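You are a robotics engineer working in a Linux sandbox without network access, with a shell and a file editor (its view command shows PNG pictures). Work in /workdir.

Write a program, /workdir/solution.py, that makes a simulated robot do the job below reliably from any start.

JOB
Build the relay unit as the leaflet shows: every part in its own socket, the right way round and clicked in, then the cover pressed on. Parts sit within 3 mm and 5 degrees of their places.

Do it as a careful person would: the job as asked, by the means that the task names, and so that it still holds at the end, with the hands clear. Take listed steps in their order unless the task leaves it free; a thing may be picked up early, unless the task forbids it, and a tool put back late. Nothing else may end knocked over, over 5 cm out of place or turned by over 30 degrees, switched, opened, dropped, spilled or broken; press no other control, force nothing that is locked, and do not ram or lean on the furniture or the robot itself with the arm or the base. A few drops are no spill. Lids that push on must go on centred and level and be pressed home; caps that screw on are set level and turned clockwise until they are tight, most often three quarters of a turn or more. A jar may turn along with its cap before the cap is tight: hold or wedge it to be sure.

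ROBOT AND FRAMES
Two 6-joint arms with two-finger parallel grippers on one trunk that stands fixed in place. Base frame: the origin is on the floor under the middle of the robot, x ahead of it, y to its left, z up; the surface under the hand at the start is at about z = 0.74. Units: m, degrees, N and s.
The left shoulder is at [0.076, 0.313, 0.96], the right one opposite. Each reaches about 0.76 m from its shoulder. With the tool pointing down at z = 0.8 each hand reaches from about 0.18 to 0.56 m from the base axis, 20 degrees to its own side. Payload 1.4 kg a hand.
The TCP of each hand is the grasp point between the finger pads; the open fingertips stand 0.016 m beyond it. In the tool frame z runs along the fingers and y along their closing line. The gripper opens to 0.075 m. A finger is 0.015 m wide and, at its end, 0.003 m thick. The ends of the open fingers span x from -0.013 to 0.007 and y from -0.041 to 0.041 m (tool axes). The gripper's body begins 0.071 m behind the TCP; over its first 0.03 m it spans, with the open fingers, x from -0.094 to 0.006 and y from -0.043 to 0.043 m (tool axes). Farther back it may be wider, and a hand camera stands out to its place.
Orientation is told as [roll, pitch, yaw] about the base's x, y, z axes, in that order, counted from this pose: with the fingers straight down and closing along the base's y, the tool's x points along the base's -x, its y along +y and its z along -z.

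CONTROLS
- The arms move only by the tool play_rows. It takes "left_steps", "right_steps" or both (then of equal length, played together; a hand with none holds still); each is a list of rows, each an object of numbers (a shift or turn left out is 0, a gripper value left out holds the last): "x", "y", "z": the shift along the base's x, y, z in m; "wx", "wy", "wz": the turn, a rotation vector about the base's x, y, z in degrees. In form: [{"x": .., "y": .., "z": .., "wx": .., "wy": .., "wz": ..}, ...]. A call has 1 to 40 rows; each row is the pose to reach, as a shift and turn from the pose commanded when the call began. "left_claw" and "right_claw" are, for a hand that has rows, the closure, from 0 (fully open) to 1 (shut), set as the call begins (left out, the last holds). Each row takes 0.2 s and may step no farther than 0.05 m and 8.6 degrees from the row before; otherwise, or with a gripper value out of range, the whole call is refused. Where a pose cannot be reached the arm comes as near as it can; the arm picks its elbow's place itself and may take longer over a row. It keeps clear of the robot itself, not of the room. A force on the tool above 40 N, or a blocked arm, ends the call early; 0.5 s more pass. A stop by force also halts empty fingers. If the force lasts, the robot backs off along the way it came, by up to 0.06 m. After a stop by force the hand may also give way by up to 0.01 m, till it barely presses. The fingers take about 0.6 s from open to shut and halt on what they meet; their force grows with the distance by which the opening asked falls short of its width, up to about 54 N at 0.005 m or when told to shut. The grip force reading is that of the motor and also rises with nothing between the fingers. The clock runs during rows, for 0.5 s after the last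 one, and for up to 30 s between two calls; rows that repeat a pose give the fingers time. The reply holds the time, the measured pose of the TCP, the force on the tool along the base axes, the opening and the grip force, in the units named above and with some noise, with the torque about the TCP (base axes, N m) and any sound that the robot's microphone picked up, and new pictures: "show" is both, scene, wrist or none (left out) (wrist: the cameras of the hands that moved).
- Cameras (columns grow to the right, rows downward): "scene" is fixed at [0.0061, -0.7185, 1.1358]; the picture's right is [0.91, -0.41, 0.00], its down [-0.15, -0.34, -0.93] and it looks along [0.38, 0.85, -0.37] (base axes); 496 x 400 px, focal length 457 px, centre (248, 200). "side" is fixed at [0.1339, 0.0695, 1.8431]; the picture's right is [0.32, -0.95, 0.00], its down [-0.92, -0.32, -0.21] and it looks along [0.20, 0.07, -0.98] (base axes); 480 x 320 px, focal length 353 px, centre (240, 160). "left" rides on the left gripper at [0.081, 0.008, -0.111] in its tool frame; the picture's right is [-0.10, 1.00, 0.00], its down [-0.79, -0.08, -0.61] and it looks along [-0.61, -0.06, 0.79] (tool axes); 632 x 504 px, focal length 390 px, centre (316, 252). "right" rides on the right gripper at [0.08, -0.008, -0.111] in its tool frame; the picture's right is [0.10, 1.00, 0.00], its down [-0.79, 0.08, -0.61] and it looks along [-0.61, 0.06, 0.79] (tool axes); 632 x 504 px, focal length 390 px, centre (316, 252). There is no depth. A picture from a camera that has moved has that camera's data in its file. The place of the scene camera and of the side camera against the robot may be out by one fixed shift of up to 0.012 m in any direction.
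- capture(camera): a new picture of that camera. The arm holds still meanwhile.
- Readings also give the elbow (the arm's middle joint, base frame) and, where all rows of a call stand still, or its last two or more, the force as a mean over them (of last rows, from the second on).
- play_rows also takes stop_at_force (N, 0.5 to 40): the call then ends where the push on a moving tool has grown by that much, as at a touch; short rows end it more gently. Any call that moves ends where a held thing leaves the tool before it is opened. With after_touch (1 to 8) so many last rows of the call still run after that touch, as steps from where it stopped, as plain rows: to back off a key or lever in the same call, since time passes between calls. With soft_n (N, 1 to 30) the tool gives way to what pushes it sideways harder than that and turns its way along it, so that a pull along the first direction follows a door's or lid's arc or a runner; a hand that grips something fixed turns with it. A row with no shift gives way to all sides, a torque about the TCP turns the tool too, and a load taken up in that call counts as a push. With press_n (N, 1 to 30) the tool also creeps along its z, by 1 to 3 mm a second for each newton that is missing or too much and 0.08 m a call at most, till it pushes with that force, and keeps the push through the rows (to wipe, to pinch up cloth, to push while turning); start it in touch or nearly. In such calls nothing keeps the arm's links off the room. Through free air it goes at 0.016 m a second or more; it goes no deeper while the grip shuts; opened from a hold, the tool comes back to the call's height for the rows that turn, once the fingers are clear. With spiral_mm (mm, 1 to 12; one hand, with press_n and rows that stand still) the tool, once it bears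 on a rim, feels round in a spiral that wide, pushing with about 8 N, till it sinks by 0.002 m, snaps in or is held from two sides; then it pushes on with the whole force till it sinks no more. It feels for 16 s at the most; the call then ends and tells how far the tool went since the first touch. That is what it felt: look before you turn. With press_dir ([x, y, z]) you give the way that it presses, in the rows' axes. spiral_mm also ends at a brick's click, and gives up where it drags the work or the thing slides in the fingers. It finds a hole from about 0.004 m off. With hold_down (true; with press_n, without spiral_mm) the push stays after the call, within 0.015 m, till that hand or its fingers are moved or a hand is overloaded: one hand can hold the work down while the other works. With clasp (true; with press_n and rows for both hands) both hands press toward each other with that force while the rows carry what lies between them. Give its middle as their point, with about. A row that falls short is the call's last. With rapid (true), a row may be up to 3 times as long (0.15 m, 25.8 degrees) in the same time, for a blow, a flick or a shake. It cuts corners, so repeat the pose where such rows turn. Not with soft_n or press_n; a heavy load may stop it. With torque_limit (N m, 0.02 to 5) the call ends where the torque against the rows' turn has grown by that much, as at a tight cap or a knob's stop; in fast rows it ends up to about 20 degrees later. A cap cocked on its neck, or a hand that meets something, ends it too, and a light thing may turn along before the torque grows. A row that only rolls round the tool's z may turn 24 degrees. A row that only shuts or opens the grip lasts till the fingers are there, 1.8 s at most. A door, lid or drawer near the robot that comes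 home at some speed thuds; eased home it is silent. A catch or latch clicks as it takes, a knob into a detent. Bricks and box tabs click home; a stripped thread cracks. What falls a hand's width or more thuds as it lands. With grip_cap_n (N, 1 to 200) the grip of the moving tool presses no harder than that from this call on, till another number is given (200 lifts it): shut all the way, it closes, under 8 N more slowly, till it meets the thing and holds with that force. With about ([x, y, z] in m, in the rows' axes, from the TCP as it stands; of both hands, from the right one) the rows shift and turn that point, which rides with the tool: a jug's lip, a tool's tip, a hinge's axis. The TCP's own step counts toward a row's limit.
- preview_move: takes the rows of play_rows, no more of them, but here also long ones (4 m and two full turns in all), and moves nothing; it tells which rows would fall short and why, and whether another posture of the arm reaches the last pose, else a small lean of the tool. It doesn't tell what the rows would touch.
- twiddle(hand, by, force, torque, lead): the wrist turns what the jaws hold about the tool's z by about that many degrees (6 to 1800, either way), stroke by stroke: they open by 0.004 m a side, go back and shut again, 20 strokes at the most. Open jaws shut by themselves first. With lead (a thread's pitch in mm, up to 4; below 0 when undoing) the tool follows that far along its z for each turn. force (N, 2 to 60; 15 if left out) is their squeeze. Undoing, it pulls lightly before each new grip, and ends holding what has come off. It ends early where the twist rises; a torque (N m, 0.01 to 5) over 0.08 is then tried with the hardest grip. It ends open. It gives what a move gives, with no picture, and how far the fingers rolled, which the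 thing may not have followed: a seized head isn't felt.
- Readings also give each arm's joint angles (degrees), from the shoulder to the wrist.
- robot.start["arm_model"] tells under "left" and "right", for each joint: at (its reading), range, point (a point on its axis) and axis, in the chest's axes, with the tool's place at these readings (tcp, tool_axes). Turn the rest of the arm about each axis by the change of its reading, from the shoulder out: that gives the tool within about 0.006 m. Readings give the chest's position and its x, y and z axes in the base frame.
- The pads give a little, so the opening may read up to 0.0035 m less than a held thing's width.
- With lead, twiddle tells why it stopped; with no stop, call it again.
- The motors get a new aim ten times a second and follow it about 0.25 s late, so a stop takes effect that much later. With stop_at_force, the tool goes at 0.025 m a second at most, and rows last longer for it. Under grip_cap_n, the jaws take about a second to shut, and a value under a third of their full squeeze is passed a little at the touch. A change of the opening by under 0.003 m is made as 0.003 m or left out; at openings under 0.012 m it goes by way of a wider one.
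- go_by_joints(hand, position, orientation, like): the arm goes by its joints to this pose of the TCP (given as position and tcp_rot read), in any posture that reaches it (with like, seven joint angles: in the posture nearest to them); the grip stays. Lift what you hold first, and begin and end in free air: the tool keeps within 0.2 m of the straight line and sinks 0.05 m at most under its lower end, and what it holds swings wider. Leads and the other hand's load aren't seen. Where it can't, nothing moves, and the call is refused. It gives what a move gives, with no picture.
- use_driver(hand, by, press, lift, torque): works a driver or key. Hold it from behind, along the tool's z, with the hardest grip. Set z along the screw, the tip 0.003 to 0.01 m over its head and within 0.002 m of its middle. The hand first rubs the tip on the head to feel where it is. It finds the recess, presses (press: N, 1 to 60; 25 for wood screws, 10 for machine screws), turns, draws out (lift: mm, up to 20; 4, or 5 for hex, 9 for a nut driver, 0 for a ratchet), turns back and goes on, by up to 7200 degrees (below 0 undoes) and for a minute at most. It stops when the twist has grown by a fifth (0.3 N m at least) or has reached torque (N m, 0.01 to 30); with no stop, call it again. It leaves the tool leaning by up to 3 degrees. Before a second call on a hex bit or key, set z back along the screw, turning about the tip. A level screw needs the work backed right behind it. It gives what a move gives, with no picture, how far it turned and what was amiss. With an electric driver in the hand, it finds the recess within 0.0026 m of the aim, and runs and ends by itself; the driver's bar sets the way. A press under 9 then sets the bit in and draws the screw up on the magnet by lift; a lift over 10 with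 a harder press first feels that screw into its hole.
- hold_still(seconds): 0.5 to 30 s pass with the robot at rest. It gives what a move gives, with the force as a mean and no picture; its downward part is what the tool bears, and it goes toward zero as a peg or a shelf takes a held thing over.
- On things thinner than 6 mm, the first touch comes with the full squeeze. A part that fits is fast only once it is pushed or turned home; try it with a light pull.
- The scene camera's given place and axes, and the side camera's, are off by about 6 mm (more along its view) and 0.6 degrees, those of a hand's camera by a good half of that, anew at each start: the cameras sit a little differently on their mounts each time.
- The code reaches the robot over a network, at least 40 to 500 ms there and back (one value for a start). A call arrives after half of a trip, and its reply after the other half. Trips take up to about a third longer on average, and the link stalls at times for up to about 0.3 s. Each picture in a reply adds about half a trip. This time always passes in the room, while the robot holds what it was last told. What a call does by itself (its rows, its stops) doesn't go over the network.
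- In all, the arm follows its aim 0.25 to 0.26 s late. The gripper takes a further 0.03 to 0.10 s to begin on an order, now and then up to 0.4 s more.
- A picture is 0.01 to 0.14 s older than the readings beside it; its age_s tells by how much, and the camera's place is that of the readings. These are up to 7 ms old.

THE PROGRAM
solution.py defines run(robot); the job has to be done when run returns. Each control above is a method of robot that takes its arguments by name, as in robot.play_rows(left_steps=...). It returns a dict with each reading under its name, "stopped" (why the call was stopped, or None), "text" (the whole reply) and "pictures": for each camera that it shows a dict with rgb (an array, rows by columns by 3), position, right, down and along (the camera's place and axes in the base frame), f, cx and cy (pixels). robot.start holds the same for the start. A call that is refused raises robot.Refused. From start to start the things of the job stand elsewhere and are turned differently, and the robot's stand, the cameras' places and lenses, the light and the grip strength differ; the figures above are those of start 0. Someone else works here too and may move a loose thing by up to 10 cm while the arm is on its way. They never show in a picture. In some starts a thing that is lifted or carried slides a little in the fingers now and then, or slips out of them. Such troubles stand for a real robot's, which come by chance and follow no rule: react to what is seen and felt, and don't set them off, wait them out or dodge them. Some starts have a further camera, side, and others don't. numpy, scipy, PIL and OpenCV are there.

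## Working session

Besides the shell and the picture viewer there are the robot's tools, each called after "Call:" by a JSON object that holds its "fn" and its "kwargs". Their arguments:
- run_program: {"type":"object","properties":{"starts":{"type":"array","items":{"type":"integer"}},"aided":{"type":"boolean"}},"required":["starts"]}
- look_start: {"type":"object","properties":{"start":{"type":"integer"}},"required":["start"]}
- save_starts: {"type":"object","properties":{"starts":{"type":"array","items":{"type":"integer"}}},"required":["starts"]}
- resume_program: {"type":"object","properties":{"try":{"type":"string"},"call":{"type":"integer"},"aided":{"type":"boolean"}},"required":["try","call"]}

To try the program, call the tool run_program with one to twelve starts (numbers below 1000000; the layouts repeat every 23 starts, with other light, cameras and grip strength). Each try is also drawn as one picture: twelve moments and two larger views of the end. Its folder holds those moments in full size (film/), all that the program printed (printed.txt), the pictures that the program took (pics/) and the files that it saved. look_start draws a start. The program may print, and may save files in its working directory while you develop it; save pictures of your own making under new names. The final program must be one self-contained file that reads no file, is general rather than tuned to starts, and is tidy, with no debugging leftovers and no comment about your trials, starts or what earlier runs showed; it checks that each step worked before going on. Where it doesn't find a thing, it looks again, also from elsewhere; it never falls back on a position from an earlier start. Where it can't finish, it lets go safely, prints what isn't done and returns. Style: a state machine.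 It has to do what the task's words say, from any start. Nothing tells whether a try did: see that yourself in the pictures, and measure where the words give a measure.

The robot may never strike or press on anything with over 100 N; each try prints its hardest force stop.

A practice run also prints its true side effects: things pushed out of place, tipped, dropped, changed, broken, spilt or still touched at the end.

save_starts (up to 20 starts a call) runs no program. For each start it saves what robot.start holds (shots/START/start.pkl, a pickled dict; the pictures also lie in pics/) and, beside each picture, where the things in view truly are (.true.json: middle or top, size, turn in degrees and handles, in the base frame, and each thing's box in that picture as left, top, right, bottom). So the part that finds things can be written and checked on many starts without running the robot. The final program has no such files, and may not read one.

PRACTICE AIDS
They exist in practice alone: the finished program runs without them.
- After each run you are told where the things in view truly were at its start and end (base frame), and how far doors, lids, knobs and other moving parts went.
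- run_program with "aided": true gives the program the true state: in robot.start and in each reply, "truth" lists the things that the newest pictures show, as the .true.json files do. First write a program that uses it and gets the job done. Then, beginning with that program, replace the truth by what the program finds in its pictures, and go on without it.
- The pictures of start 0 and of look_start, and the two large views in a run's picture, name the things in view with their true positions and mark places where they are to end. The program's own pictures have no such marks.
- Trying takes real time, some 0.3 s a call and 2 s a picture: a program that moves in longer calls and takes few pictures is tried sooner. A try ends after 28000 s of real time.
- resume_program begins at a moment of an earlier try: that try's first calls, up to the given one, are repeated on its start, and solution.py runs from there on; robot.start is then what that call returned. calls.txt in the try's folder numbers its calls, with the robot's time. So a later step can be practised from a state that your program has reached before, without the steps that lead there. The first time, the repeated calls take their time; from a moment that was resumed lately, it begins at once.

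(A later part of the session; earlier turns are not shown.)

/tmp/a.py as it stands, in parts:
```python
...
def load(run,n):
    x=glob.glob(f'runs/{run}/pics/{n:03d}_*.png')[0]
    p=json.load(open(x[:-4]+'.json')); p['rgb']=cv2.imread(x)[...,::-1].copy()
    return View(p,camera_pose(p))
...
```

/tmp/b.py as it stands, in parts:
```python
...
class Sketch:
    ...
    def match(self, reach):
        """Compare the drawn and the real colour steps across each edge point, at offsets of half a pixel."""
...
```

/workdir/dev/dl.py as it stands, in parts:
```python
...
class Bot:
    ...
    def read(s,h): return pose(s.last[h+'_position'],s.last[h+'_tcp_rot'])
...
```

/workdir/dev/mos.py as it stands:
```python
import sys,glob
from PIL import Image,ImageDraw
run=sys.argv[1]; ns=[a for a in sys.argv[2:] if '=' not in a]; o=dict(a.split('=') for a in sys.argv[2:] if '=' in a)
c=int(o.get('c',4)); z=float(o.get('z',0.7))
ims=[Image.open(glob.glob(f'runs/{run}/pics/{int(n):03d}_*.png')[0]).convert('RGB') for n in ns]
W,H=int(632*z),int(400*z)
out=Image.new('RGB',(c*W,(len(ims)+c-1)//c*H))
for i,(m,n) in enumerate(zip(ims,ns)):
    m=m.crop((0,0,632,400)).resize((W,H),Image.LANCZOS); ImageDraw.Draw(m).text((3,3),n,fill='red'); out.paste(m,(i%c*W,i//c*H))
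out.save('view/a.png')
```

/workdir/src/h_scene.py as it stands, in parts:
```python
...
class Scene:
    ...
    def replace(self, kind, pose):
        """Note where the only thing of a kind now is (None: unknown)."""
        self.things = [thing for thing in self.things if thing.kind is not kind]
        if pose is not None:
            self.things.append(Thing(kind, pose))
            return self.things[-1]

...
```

View /workdir/view/a.png

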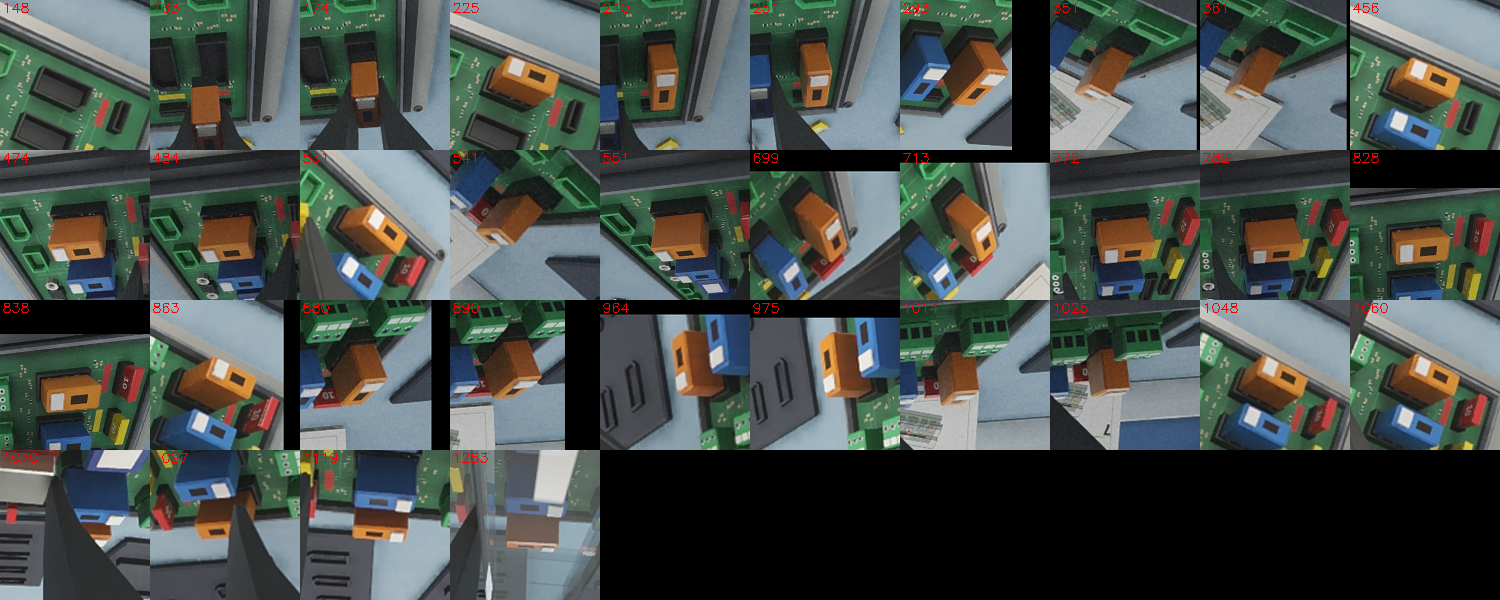

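```bash
cd /workdir; python dev/mos.py 066_start321 1201 1203 1205 1210 1214 1218 1224 1225 1228 1234 1237 1239 1241 1243 1246 1251 1253 1255 1257 1261; grep -n -i "stop" runs/066_start321/calls.txt | head
```

```text
(no output)
```

View /workdir/view/a.png

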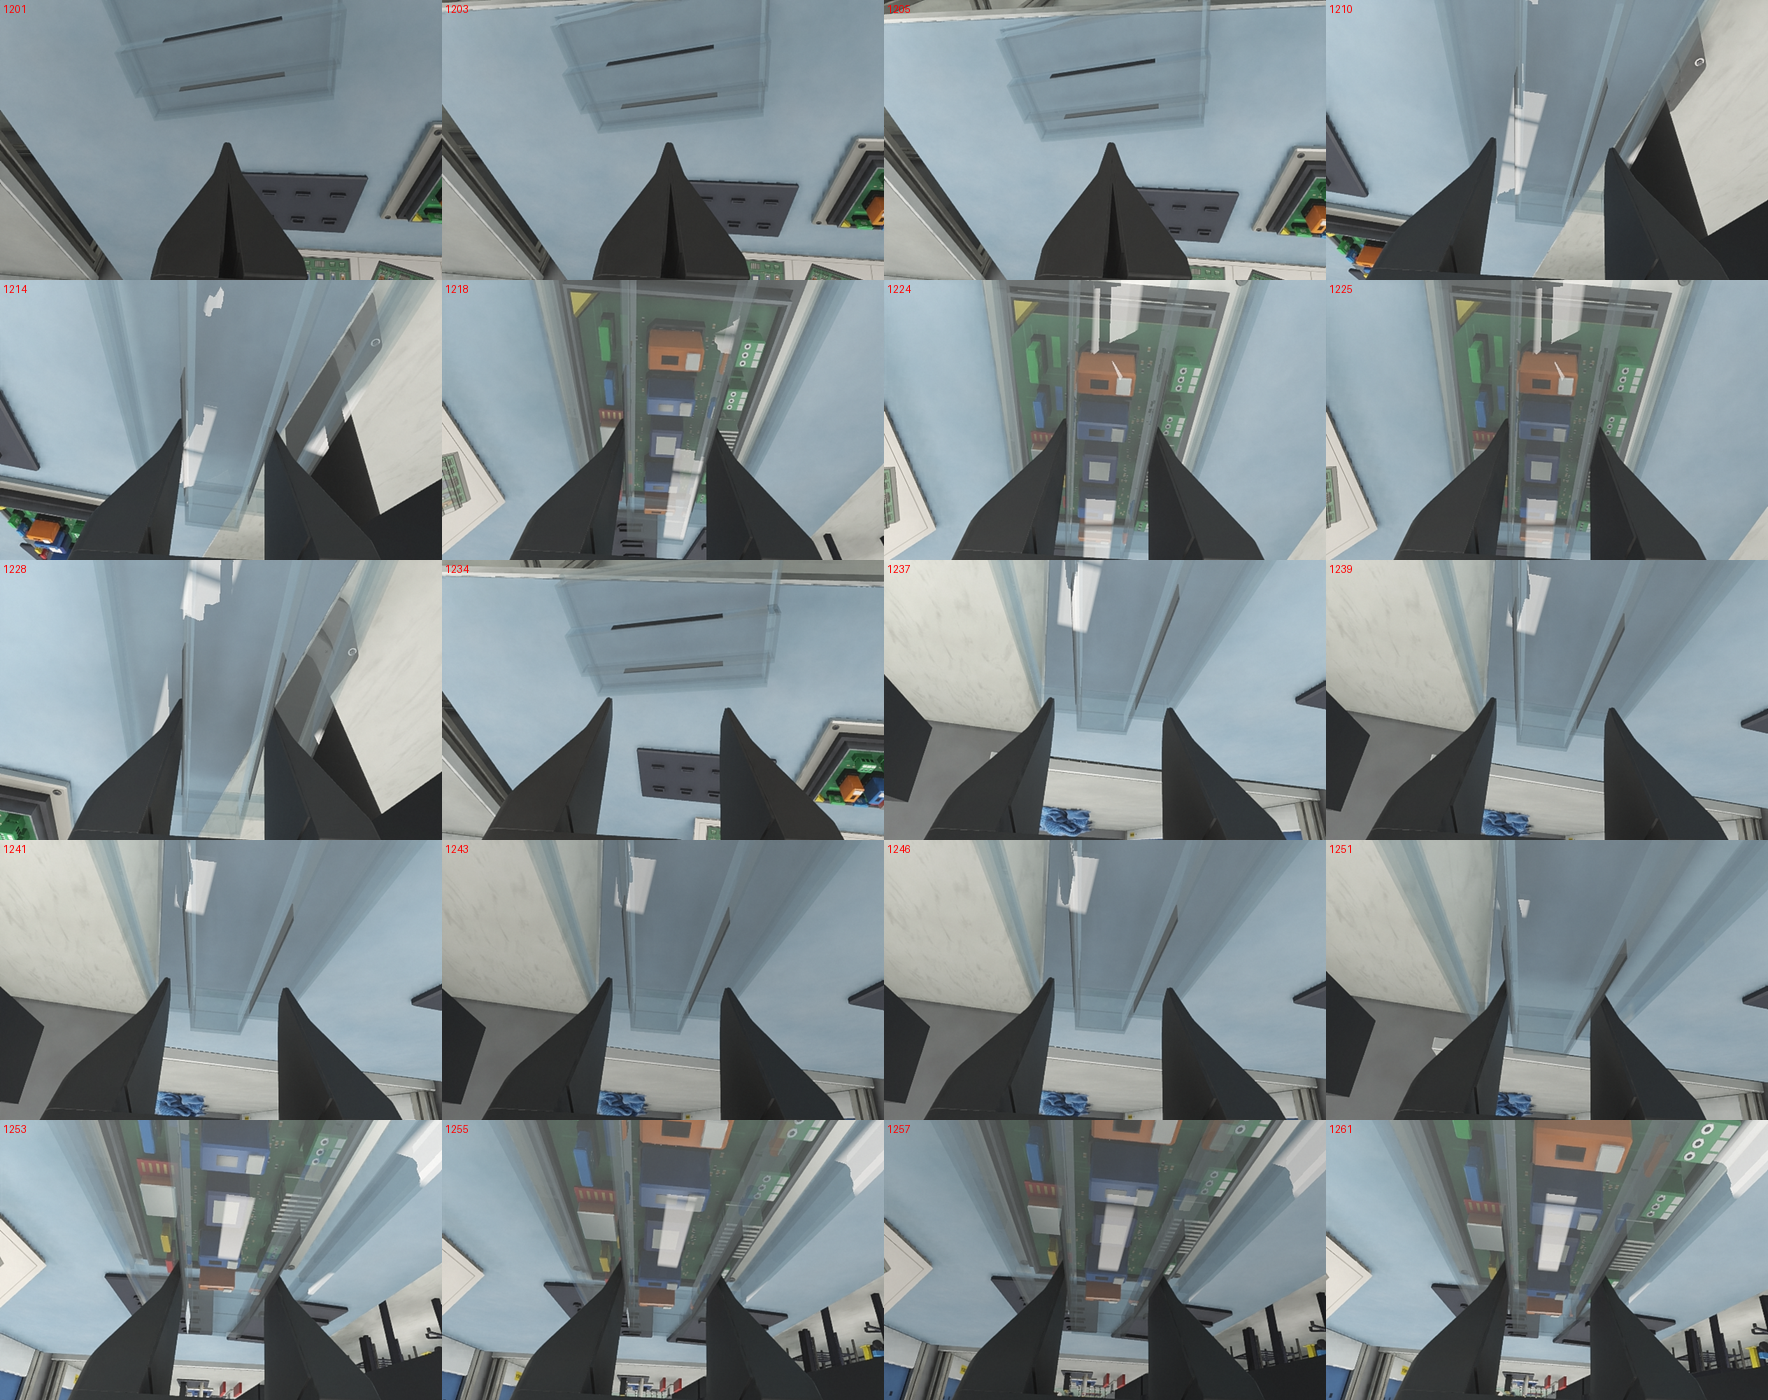

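```bash
cd /workdir; sed -n 1,202p src/i_reach.py; python - <<'E'
import json,glob,numpy as np
for n in (1214,1218,1220,1222,1224,1225,1228,1253,1255,1257,1259,1261):
    p=json.load(open(glob.glob(f'/workdir/runs/066_start321/pics/{n}_*.json')[0])); print(n,np.round(p['position'],3),np.round(p['along'],2))
E
```

```text
from h_scene import *

# ----------------------------------------------------------------------------- room to move

TIP = np.array([1.4, 0.0, 16.0])
BODY = [box(104, 116, -93, -59, -42), box(64, 64, -190, -93, -44), box(50, 56, -143, -93, 88), box(90, 26, -136, -112, 25)]
# Balls that stand for the limbs: number of the link, place in it, radius.
LIMBS = ([(1, (0, 0, z), 48) for z in (140, 200, 264)] + [(2, (-55, 0, z), 42) for z in (50, 110, 170)]
         + [(3, (0, 0, 0), 45), (3, (-52, 0, 74), 44), (4, (0, 0, 0), 42), (6, (-42, 0, -85), 70), (6, (88, 0, -118), 38)])
LIMB_RADII = np.array([radius for _, _, radius in LIMBS], float)
FOREARM = slice(3, 9)


def gripper_cloud():
    """Points on the gripper, the play that each needs, and the side of the finger that carries it (0: none)."""
    rows = []
    for z in (16, 13, 9.5, 5.5, 1, -4, -10, -17, -25, -35, -47, -57):
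        front, back, inner, outer = (np.interp(-z, -FINGER[:, 0], column) for column in FINGER.T[1:])
        for x in np.linspace(back, front, min(6, math.ceil((front - back) / 4) + 1)):
            rows += [(x, side * y, z, 0.03 * (16 - z), side) for side in (-1, 1) for y in (inner, outer)]
    rows += [(*point, 3, 0) for solid in BODY for point in solid.skin(45)]
    rows += [(*point, 3, 0) for solid in BODY[::2] for point in solid.skin(15) if point[2] > solid.high[2] - 1]
    rows = np.array(rows, np.float32)
    return rows[:, :3], rows[:, 3], rows[:, 4]


CLOUD, CLOUD_PLAY, CLOUD_SIDE = gripper_cloud()
# The same without the reserve round the palm.
BARE_CLOUD = np.where(CLOUD_SIDE[:, None] == 0, np.clip(CLOUD, (-200, -43, -200), (200, 43, -71)), CLOUD).astype(np.float32)


def carry_all(poses, points):
    """carry for an array of poses."""
    poses = poses.astype(np.float32)
    return points.astype(np.float32) @ poses[:, :3, :3].transpose(0, 2, 1) + poses[:, None, :3, 3]


def inverses(poses):
    out = np.tile(np.eye(4), (len(poses), 1, 1))
    out[:, :3, :3] = poses[:, :3, :3].transpose(0, 2, 1)
    out[:, :3, 3:] = -out[:, :3, :3] @ poses[:, :3, 3:]
    return out


def moved(poses, offsets):
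    out = poses.copy()
    out[..., :3, 3] += offsets
    return out


def gripper_points(poses, openings, cloud=CLOUD):
    spread = np.multiply.outer(np.broadcast_to(openings, len(poses)) / 2, CLOUD_SIDE).astype(np.float32)
    return carry_all(poses, cloud) + spread[..., None] * poses[:, None, :3, 1].astype(np.float32)


def gripper_distance(points, openings):
    """A lower bound of the distance from the gripper, for sets of points in its frame."""
    x, y, z = np.ascontiguousarray(np.moveaxis(points, -1, 0))
    y, depth = np.abs(y), 16 - z
    across = y - np.reshape(openings, (-1, 1)).astype(np.float32) / 2
    back, outer = np.minimum(-3.2 - 0.89 * depth, 36.3 - 1.65 * depth), np.maximum(2.1 + 0.175 * depth, 0.42 * depth - 4.8)
    least = functools.reduce(np.maximum, (-depth, depth - 78, x - 8, (back - x) * 0.76, -across, across - outer))
    for solid in BODY:
        (left, _, low), (right, side, high) = solid.low.tolist(), solid.high.tolist()
        least = np.minimum(least, functools.reduce(np.maximum, (left - x, x - right, y - side, low - z, z - high)))
    return least


def limb_points(hand, joints):
    chain = links(hand, joints)
    return np.stack([chain[link][..., :3, :] @ (*place, 1) for link, place, _ in LIMBS], -2)


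def strain(joints, care=1.0):
    """Cost of postures: none in the middle of the joints' ranges, infinite near their ends and with a straight elbow."""
    margins = np.minimum(joints - LOW_LIMIT, HIGH_LIMIT - joints)
    possible = (margins.min(-1) > 3 * care) & (joints[..., 2] > 20 + 12 * care)
    margins[..., 2] = np.minimum(margins[..., 2], (joints[..., 2] - 26) * 0.55)
    margins[..., 4] = (margins[..., 4] - 6) * 0.6
    return np.where(possible, (np.maximum(20 - margins, 0) ** 2).sum(-1) / 100, np.inf)


def tight(room, least, care=1.0):
    """Cost of having little room."""
    return np.where(room >= least * care, (1.3 * least / np.maximum(room, least / 3)) ** 2, np.inf)


class Arm:
    """One arm: its readings, the pose that it aims at, its camera's mount and what it holds."""

    def __init__(self, name, calibration):
        self.name, self.calibration = name, calibration
        self.reading = self.aim = self.mount = None
        self.opening, self.shut, self.force, self.balance = OPEN, False, np.zeros(3), Balance()
        self.held = self.grasp = None

    @property
    def tool(self):
        return self.calibration.true_pose(self.name, joints_for(self.name, self.reading))

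    @property
    def home(self):
        return shift(280, SIDE[self.name] * 430, TABLE + 210) @ spin(2, SIDE[self.name] * 30) @ spin(1, 180)

    @property
    def emptied(self):
        """Whether the fingers have shut farther than the grasp allows."""
        return self.opening < max(self.grasp.width - 4.5, 0.6)

    def joints(self, poses):
        return joints_for(self.name, inverse(self.calibration.foot_error(self.name)) @ poses)

    def poses(self, joints):
        return self.calibration.foot_error(self.name) @ links(self.name, joints)[-1]

    def angles(self, poses):
        """The joint angles as the motors count them; the elbow's is straighter by the reach that the drift costs."""
        joints = self.joints(moved(poses, -self.calibration.drift(self.name))) - self.calibration.errors[self.name][:6]
        loss = np.abs(self.calibration.outward_drift(self.name, joints[..., 0])) / (UPPER_ARM + FOREARM_LENGTH)
        span = np.minimum(np.cos(np.radians(joints[..., 2] - STRAIGHT) / 2) + loss, 1)
        joints[..., 2] = STRAIGHT + 2 * np.degrees(np.arccos(span))
        return joints

    def strain(self, poses, care=1.0):
        return strain(self.angles(poses), care)

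    def within_reach(self, pose):
        """The pose, tipped about the fingertips as little as it takes to keep the joints off their ends."""
        x, y, _ = pose[:3, 3] - shoulder(self.name)
        foot = shift(*carry(pose, TIP)) @ spin(2, math.degrees(math.atan2(y, x)))
        poses = foot @ spins(1, np.array(sorted(range(-24, 25, 2), key=abs))) @ inverse(foot) @ pose
        angles = self.angles(poses)
        margins = np.minimum(angles - LOW_LIMIT, HIGH_LIMIT - angles)[:, 2:4] - (14, 3)
        return poses[np.minimum(margins.min(1), 0).argmax()]

    def softness(self, poses):
        """How many mm the arm gives for each newton that pushes up on the fingertips."""
        chain, tips = links(self.name, self.joints(poses)), poses[:, :3, :3] @ TIP + poses[:, :3, 3]
        levers = [np.cross(link[:, :3, axis], tips - link[:, :3, 3])[:, 2] for link, (axis, _) in zip(chain, JOINT_AXES)]
        return (1 / JOINT_STIFFNESS) @ np.square(levers) / 1000

    def room(self, poses, openings, solids, far=15.0, cloud=CLOUD):
        """How far the gripper and the limbs stay from solids at each pose."""
        limbs = limb_points(self.name, self.joints(poses))[:, FOREARM]
        return np.minimum(clearance(gripper_points(poses, openings, cloud), CLOUD_PLAY, solids, far),
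                          clearance(limbs, LIMB_RADII[FOREARM], solids, far))

    def load_room(self, poses, solids, far=15.0):
        """The same for the thing that is held."""
        if self.held is None:
            return np.full(len(poses), far)
        return clearance(carry_all(poses @ inverse(self.grasp.pose), self.held.kind.skin), 0.0, solids, far)

    def room_to(self, other, poses):
        """How far it stays from the other arm."""
        points = gripper_points(inverse(other.tool) @ poses, self.opening)
        grippers = (gripper_distance(points, other.opening) - CLOUD_PLAY).min(1)
        return np.minimum(grippers, limb_room(self, poses, other, other.tool[None]))

    def roomy_poses(self, pose, solids):
        """A few poses near a cramped one that have room round them."""
        steps = np.array([(*step, 0, 0) for step in itertools.product((0, -9, 9, -20, 20), repeat=4)])
        poses = self.poses(self.joints(pose) + steps[np.argsort(np.linalg.norm(steps, axis=1), kind="stable")])
        room = np.minimum(self.room(poses, self.opening, solids, 30), self.load_room(poses, solids, 30))
        return poses[(room > 20) & np.isfinite(self.strain(poses))][:15:3]

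    def courses(self, start, goal):
        """Ways by the joints from one pose to another, raised more and more, as functions of the share done."""
        first, last = self.joints(start), self.joints(goal)

        def course(lift, back, shares):
            poses = self.poses(first + shares[:, None] * (last - first))
            inward = unit((shoulder(self.name) - poses[:, :3, 3]) * (1, 1, 0))
            rise = lift * np.sin(math.pi / 2 * np.minimum(1, 4 * np.minimum(shares, 1 - shares)))
            return moved(poses, rise[:, None] * (UP + back * inward))

        return [functools.partial(course, 0, 0)] + [
            functools.partial(course, lift, back) for lift in (30, 70, 120) for back in (0, 0.5, 1.2)]

    def way(self, start, goal, groups, other, wanted):
        """Poses along a way that keeps the wanted room to each group of solids, except near its ends; or None.

        The first group is the trunk, which counts less strictly since the arm keeps clear of it by itself.
        """
        shares, slack = np.linspace(0, 1, 61), np.array([[9.0]] + [[1.5]] * len(groups))
        for course in self.courses(start, goal):
            poses = course(shares)
            room = np.array([np.minimum(self.room(poses, self.opening, solids, 30), self.load_room(poses, solids, 30))
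                             for solids in groups] + [self.room_to(other, poses)])
            gone, left = (np.linalg.norm(poses[:, :3, 3] - pose[:3, 3], axis=1) for pose in (start, goal))
            first, last = np.minimum(room[:, :1], wanted) - slack, np.minimum(room[:, -1:], wanted) - slack
            needed = np.minimum(wanted, np.minimum(first + gone * wanted / 150, last + left * wanted / 150))
            joints = self.angles(poses)
            low, high = np.min([LOW_LIMIT + 3, *joints[[0, -1]]], 0), np.max([HIGH_LIMIT - 3, *joints[[0, -1]]], 0)
            straightest = min(STRAIGHT + 1, *joints[[0, -1], 2] - 1)
            if (room >= needed).all() and (joints > low - 1).all() and (joints < high + 1).all() and joints[:, 2].min() > straightest:
                steps = np.array([apart(a, b) for a, b in zip(poses, poses[1:])]) / (34, 6.5)
                effort = np.r_[0, np.cumsum(np.maximum(steps.max(1), np.abs(np.diff(joints, axis=0)).max(1) / 9) + 1e-6)]
                marks = np.linspace(0, effort[-1], math.ceil(effort[-1]) + 1)[1:]
                return list(course(np.interp(marks, effort, shares)))
        return None

1214 [ 0.325 -0.462  0.902] [-0.15  0.78 -0.61]
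1218 [ 0.49  -0.138  0.934] [-0.05  0.72 -0.69]
1220 [ 0.486 -0.123  0.949] [-0.03  0.64 -0.77]
1222 [ 0.484 -0.122  0.937] [-0.04  0.62 -0.78]
1224 [ 0.475 -0.106  0.954] [-0.01  0.55 -0.83]
1225 [ 0.475 -0.105  0.954] [-0.01  0.55 -0.83]
1228 [ 0.316 -0.374  0.9  ] [-0.2   0.65 -0.74]
1253 [ 0.488 -0.121  0.901] [-0.06  0.89 -0.44]
1255 [ 0.489 -0.131  0.881] [-0.06  0.91 -0.41]
1257 [ 0.491 -0.132  0.884] [-0.05  0.91 -0.4 ]
1259 [ 0.491 -0.132  0.871] [-0.05  0.92 -0.4 ]
1261 [ 0.49  -0.134  0.869] [-0.05  0.91 -0.4 ]
```

```bash
cd /workdir; cat > /tmp/a.py <<'E'
import glob,re,numpy as np
for d in sorted(glob.glob('runs/0[456]*_start*')):
    try: L=open(d+'/log.txt').read().split('\n')
    except: continue
    cur=None; out=[]
    for l in L:
        m=re.match(r'\[(\d+)\] \d+s (\w+) (.*)',l)
        if m: cur=m.group(3); st=m.group(2); continue
        if cur=='cover':
            if l.strip().startswith('plan') and 'tilt' in l: out.append('T'+l.split('tilt')[1].split()[0][:4])
            if l.strip().startswith('held'):
                q=l.split()[1]; v=[float(x) for x in l.split('[')[1].split(']')[0].split()]; out.append(f'{q[1:]}({v[0]:.0f},{v[4]:.0f})')
            if 'TROUBLE' in l: out.append('TR')
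            if l.strip().startswith('thing board') or l.strip().startswith('thing unit'): out.append('u'+l.split()[2][1:])
    if out: print(d[5:],' '.join(out).replace('-0,','0,').replace('-0)','0)'))
E
python /tmp/a.py | tail -42 | cut -c1-210; python - <<'E'
import cv2,numpy as np,glob
t=[]
for n,(x,y) in ((1218,(320,290)),(1222,(320,330)),(1224,(315,350)),(1253,(305,225)),(1261,(310,255))):
    im=cv2.imread(glob.glob(f'/workdir/runs/066_start321/pics/{n}_*.png')[0]); c=cv2.resize(im[y-80:y+80,x-60:x+60],None,fx=3,fy=3,interpolation=cv2.INTER_CUBIC); cv2.putText(c,str(n),(2,14),0,0.5,(0,0,255),1); t.append(c)
cv2.imwrite('/workdir/view/a.png',np.hstack(t))
E
```

```text
050_start243 T15.0 .87(1,0) .81(0,0) u.66 .76(0,0) u.67 .81(0,0) u.65 .78(0,0) u.68 .76(0,0) u.68
050_start245 T45.0 .78(3,-2) .82(-2,0) .73(0,0) u.65 .73(0,0) u.58 .74(0,0) u.60 .74(0,0) u.60
050_start247 T30.0 .84(0,-1) .73(0,0) u.63 .76(0,0) u.67 .77(0,0) u.67 .77(0,0) u.66 .78(0,0) u.68 .77(0,0) u.67
050_start249 T30.0 .82(0,0) .72(0,0) u.63 .69(0,0) u.65 .64(0,0) u.65 .61(0,-1) u.63 .63(0,0) u.63
052_start231 T0.00 .67(0,0) .67(1,1) u.66 .66(0,0) u.68 .66(0,0) u.67 .66(0,-2) u.64 .67(0,0) u.61
052_start233 TR T30.0 .79(0,1) .68(0,-1) u.66 .69(1,-1) u.62 .70(-1,1) u.57 .74(0,0) u.63 .74(0,0) u.62 .67(0,0) u.63 .69(0,0) u.63
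052_start235 T15.0 .75(0,0) .66(0,0) u.62 .69(0,0) u.64 .68(0,0) u.63 .67(0,0) u.67 .67(0,0) u.67
052_start239 T45.0 .81(2,-2) .82(-2,1) .79(0,-1) u.65 .79(0,0) u.60 .79(0,0) u.61 .80(0,0) u.60 .79(0,-1) u.58 .79(0,0) u.60 .79(0,0) u.61 .78(0,0) u.60
052_start242 T15.0 .83(0,0) .77(0,0) u.68 .76(0,0) u.68 .76(0,0) u.65 .78(0,0) u.69 .77(0,0) u.69
052_start244 T30.0 .77(0,0) .71(0,-1) u.63 .74(0,1) u.64 .74(0,0) u.62 .76(0,0) u.63 .75(0,0) u.64
052_start246 T15.0 .89(0,-1) .81(0,0) u.67 .83(0,0) u.67 .77(0,0) u.68 .78(0,0) u.69
052_start248 T0.00 .84(0,0) .70(0,-1) u.69 .68(0,0) u.69 .67(0,0) u.69 .67(0,0) u.66 .68(0,0) u.66
052_start250 T15.0 .79(0,-1) .75(0,0) u.66 .74(0,0) u.66 .72(0,0) u.65 .68(0,0) u.68 .65(0,0) u.69
052_start251 T0.00 .89(0,0) .79(0,0) u.70 .77(0,0) u.68 .76(0,0) u.69 .80(0,0) u.71 .76(0,-1) u.66 .76(0,0) u.66
052_start252 T30.0 .83(0,0) .77(0,0) u.66 .77(0,0) u.64 .78(0,0) u.67 .78(0,0) u.66 .78(0,0) u.64 .79(0,0) u.69 .80(0,0) u.69
052_start260 TR T45.0 .74(1,-1) .85(-1,0) .70(1,0) u.61 .77(0,0) u.57 .78(0,0) u.56 .78(0,0) u.57 .78(0,0) u.58 .79(0,0) u.56 .78(0,0) u.58 .80(0,0) u.59
055_start260 T45.0 .83(2,-2) .88(0,1) .78(0,0) u.64 .79(0,0) u.61 .79(0,0) u.58 .80(0,0) u.59 .80(0,0) u.60 .79(0,0) u.59 .79(0,0) u.61 .80(0,0) u.61
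056_start253 T30.0 .84(0,-1) .71(0,-1) u.65 .75(0,0) u.67 .77(0,0) u.66 .79(0,0) u.68 .80(0,0) u.67 .79(0,0) u.67 .79(0,0) u.67
056_start254 T0.00 .76(-1,0) .70(0,0) u.64 .63(0,0) u.63 .62(1,0) u.63 .63(0,0) u.62 .66(0,0) u.62 .64(0,0) u.62 .71(0,-1) u.60 .71(0,0) u.61
056_start255 T0.00 .75(1,0) .80(0,0) u.64 .78(0,0) u.61 .71(0,-2) u.58 .75(0,0) u.58
056_start256 T15.0 .83(0,0) .80(0,0) u.67 .79(0,1) u.66 .80(0,0) u.68 .78(0,0) u.68 .80(0,0) u.66
056_start257 T15.0 .89(0,0) .84(0,0) u.70 .81(0,0) u.67 .83(0,0) u.67 .82(0,0) u.66 .79(0,0) u.68 .79(0,0) u.68
056_start258 T15.0 .82(0,-1) .78(0,0) u.69 .75(0,0) u.64 .74(0,0) u.65 .75(0,0) u.65 .75(0,0) u.65 .75(0,0) u.66 .76(0,0) u.67 .76(0,0) u.66
056_start259 T15.0 .85(0,0) .71(0,0) u.67 .73(0,0) u.65 .72(0,0) u.66 .77(0,0) u.66 .74(0,0) u.64 .74(0,0) u.65 .71(0,0) u.63 .72(0,0) u.63
056_start261 T15.0 .83(-1,0) .75(0,0) u.65 .76(0,0) u.68 .72(0,0) u.66 .74(0,0) u.67 .77(0,0) u.64 .75(0,0) u.65 .74(0,0) u.69 .71(0,0) u.69
056_start262 T45.0 .84(3,-2) .88(-1,1) .82(0,0) u.61 .83(0,0) u.59 .83(0,0) u.60 .83(0,0) u.61 .83(0,0) u.62 .82(0,0) u.60 .82(0,0) u.63
056_start263 T45.0 .90(1,0) .82(-1,1) .80(0,0) u.67 .79(0,0) u.63 .74(0,-1) u.65 .79(0,1) u.61 .72(0,-1) u.60 .77(0,1) u.60 .80(0,0) u.61
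056_start264 T15.0 .70(0,0) .80(0,-1) u.66 .82(0,0) u.65 .82(0,0) u.65 .84(0,0) u.66 .80(0,0) u.68 .79(0,0) u.67
056_start283 T45.0 .74(1,-1) .84(0,1) .78(0,0) u.69 .78(0,0) u.67 .79(0,0) u.68 .78(0,0) u.67 .78(0,0) u.67
057_start255 u.80 u.81 u.79 u.77 u.75 u.79 T0.00 .76(0,0) .79(0,0) u.68 .76(0,0) u.69 .79(0,0) u.66 .77(0,0) u.64 .73(0,-2) u.62 .74(0,0) u.62
062_start267 u.86 u.85 T30.0 .78(0,1) .67(0,0) u.64 .80(0,0) u.61 .80(0,0) u.61 .80(0,0) u.61 .79(0,0) u.65 .79(0,0) u.65
062_start269 u.83 u.83 T15.0 .88(0,0) .82(0,0) u.68 .80(0,0) u.70 .79(0,0) u.69 .79(0,0) u.68
062_start271 u.85 u.83 T0.00 .85(0,0) .79(0,0) u.71 .75(0,0) u.71 .76(0,0) u.70 .71(0,-1) u.68 .73(0,0) u.67
062_start273 u.86 u.83 T15.0 .83(1,-1) .76(0,0) u.66 .77(0,0) u.67 .76(0,0) u.65 .79(0,0) u.71 .75(0,0) u.72
062_start275 u.85 u.85 T15.0 .88(1,0) .84(0,0) u.67 .80(0,0) u.67 .84(0,0) u.64 .81(0,0) u.67 .81(0,0) u.67 .84(0,0) u.66 .81(0,0) u.65 .80(0,0) u.65
062_start277 u.86 u.85 T0.00 .79(0,0) .73(0,0) u.65 .68(0,0) u.65 .65(0,0) u.61 .69(0,-1) u.61
062_start280 u.85 u.84 T15.0 .77(0,-4) .76(0,0) u.64 .75(0,0) u.67 .73(0,0) u.65 .75(0,0) u.66 .73(0,0) u.67 .74(0,1) u.66 .76(0,-1) u.67 .74(0,0) u.63 .72(0,0) u.64
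062_start285 u.83 u.85 T45.0 .77(0,1) .75(-1,-1) .75(0,1) u.64 .80(0,0) u.66 .79(0,0) u.64 .78(0,0) u.67 .79(0,0) u.66 .79(0,0) u.65 .77(0,0) u.65
062_start286 u.84 u.85 T45.0 .87(2,0) .74(0,-1) .76(0,1) u.65 .76(0,0) u.62 .74(0,0) u.61 .73(0,0) u.61 .77(0,1) u.61
062_start288 u.86 u.82 T15.0 .82(0,-1) .77(0,0) u.70 .77(0,0) u.68 .72(0,0) u.68 .75(0,0) u.66 .74(0,0) u.67 .74(0,0) u.67 .75(0,0) u.69 .75(0,0) u.71
062_start296 u.84 u.82 T15.0 .79(1,-1) .73(0,0) u.68 .74(0,0) u.66 .73(0,0) u.65 .73(0,0) u.64 .73(0,0) u.68 .73(0,0) u.68
062_start306 u.84 u.86 T45.0 .70(1,0) .75(0,0) .70(0,0) u.63 .73(0,1) u.62 .74(0,0) u.60 .74(0,0) u.62 .74(0,0) u.60 .76(0,0) u.61
```

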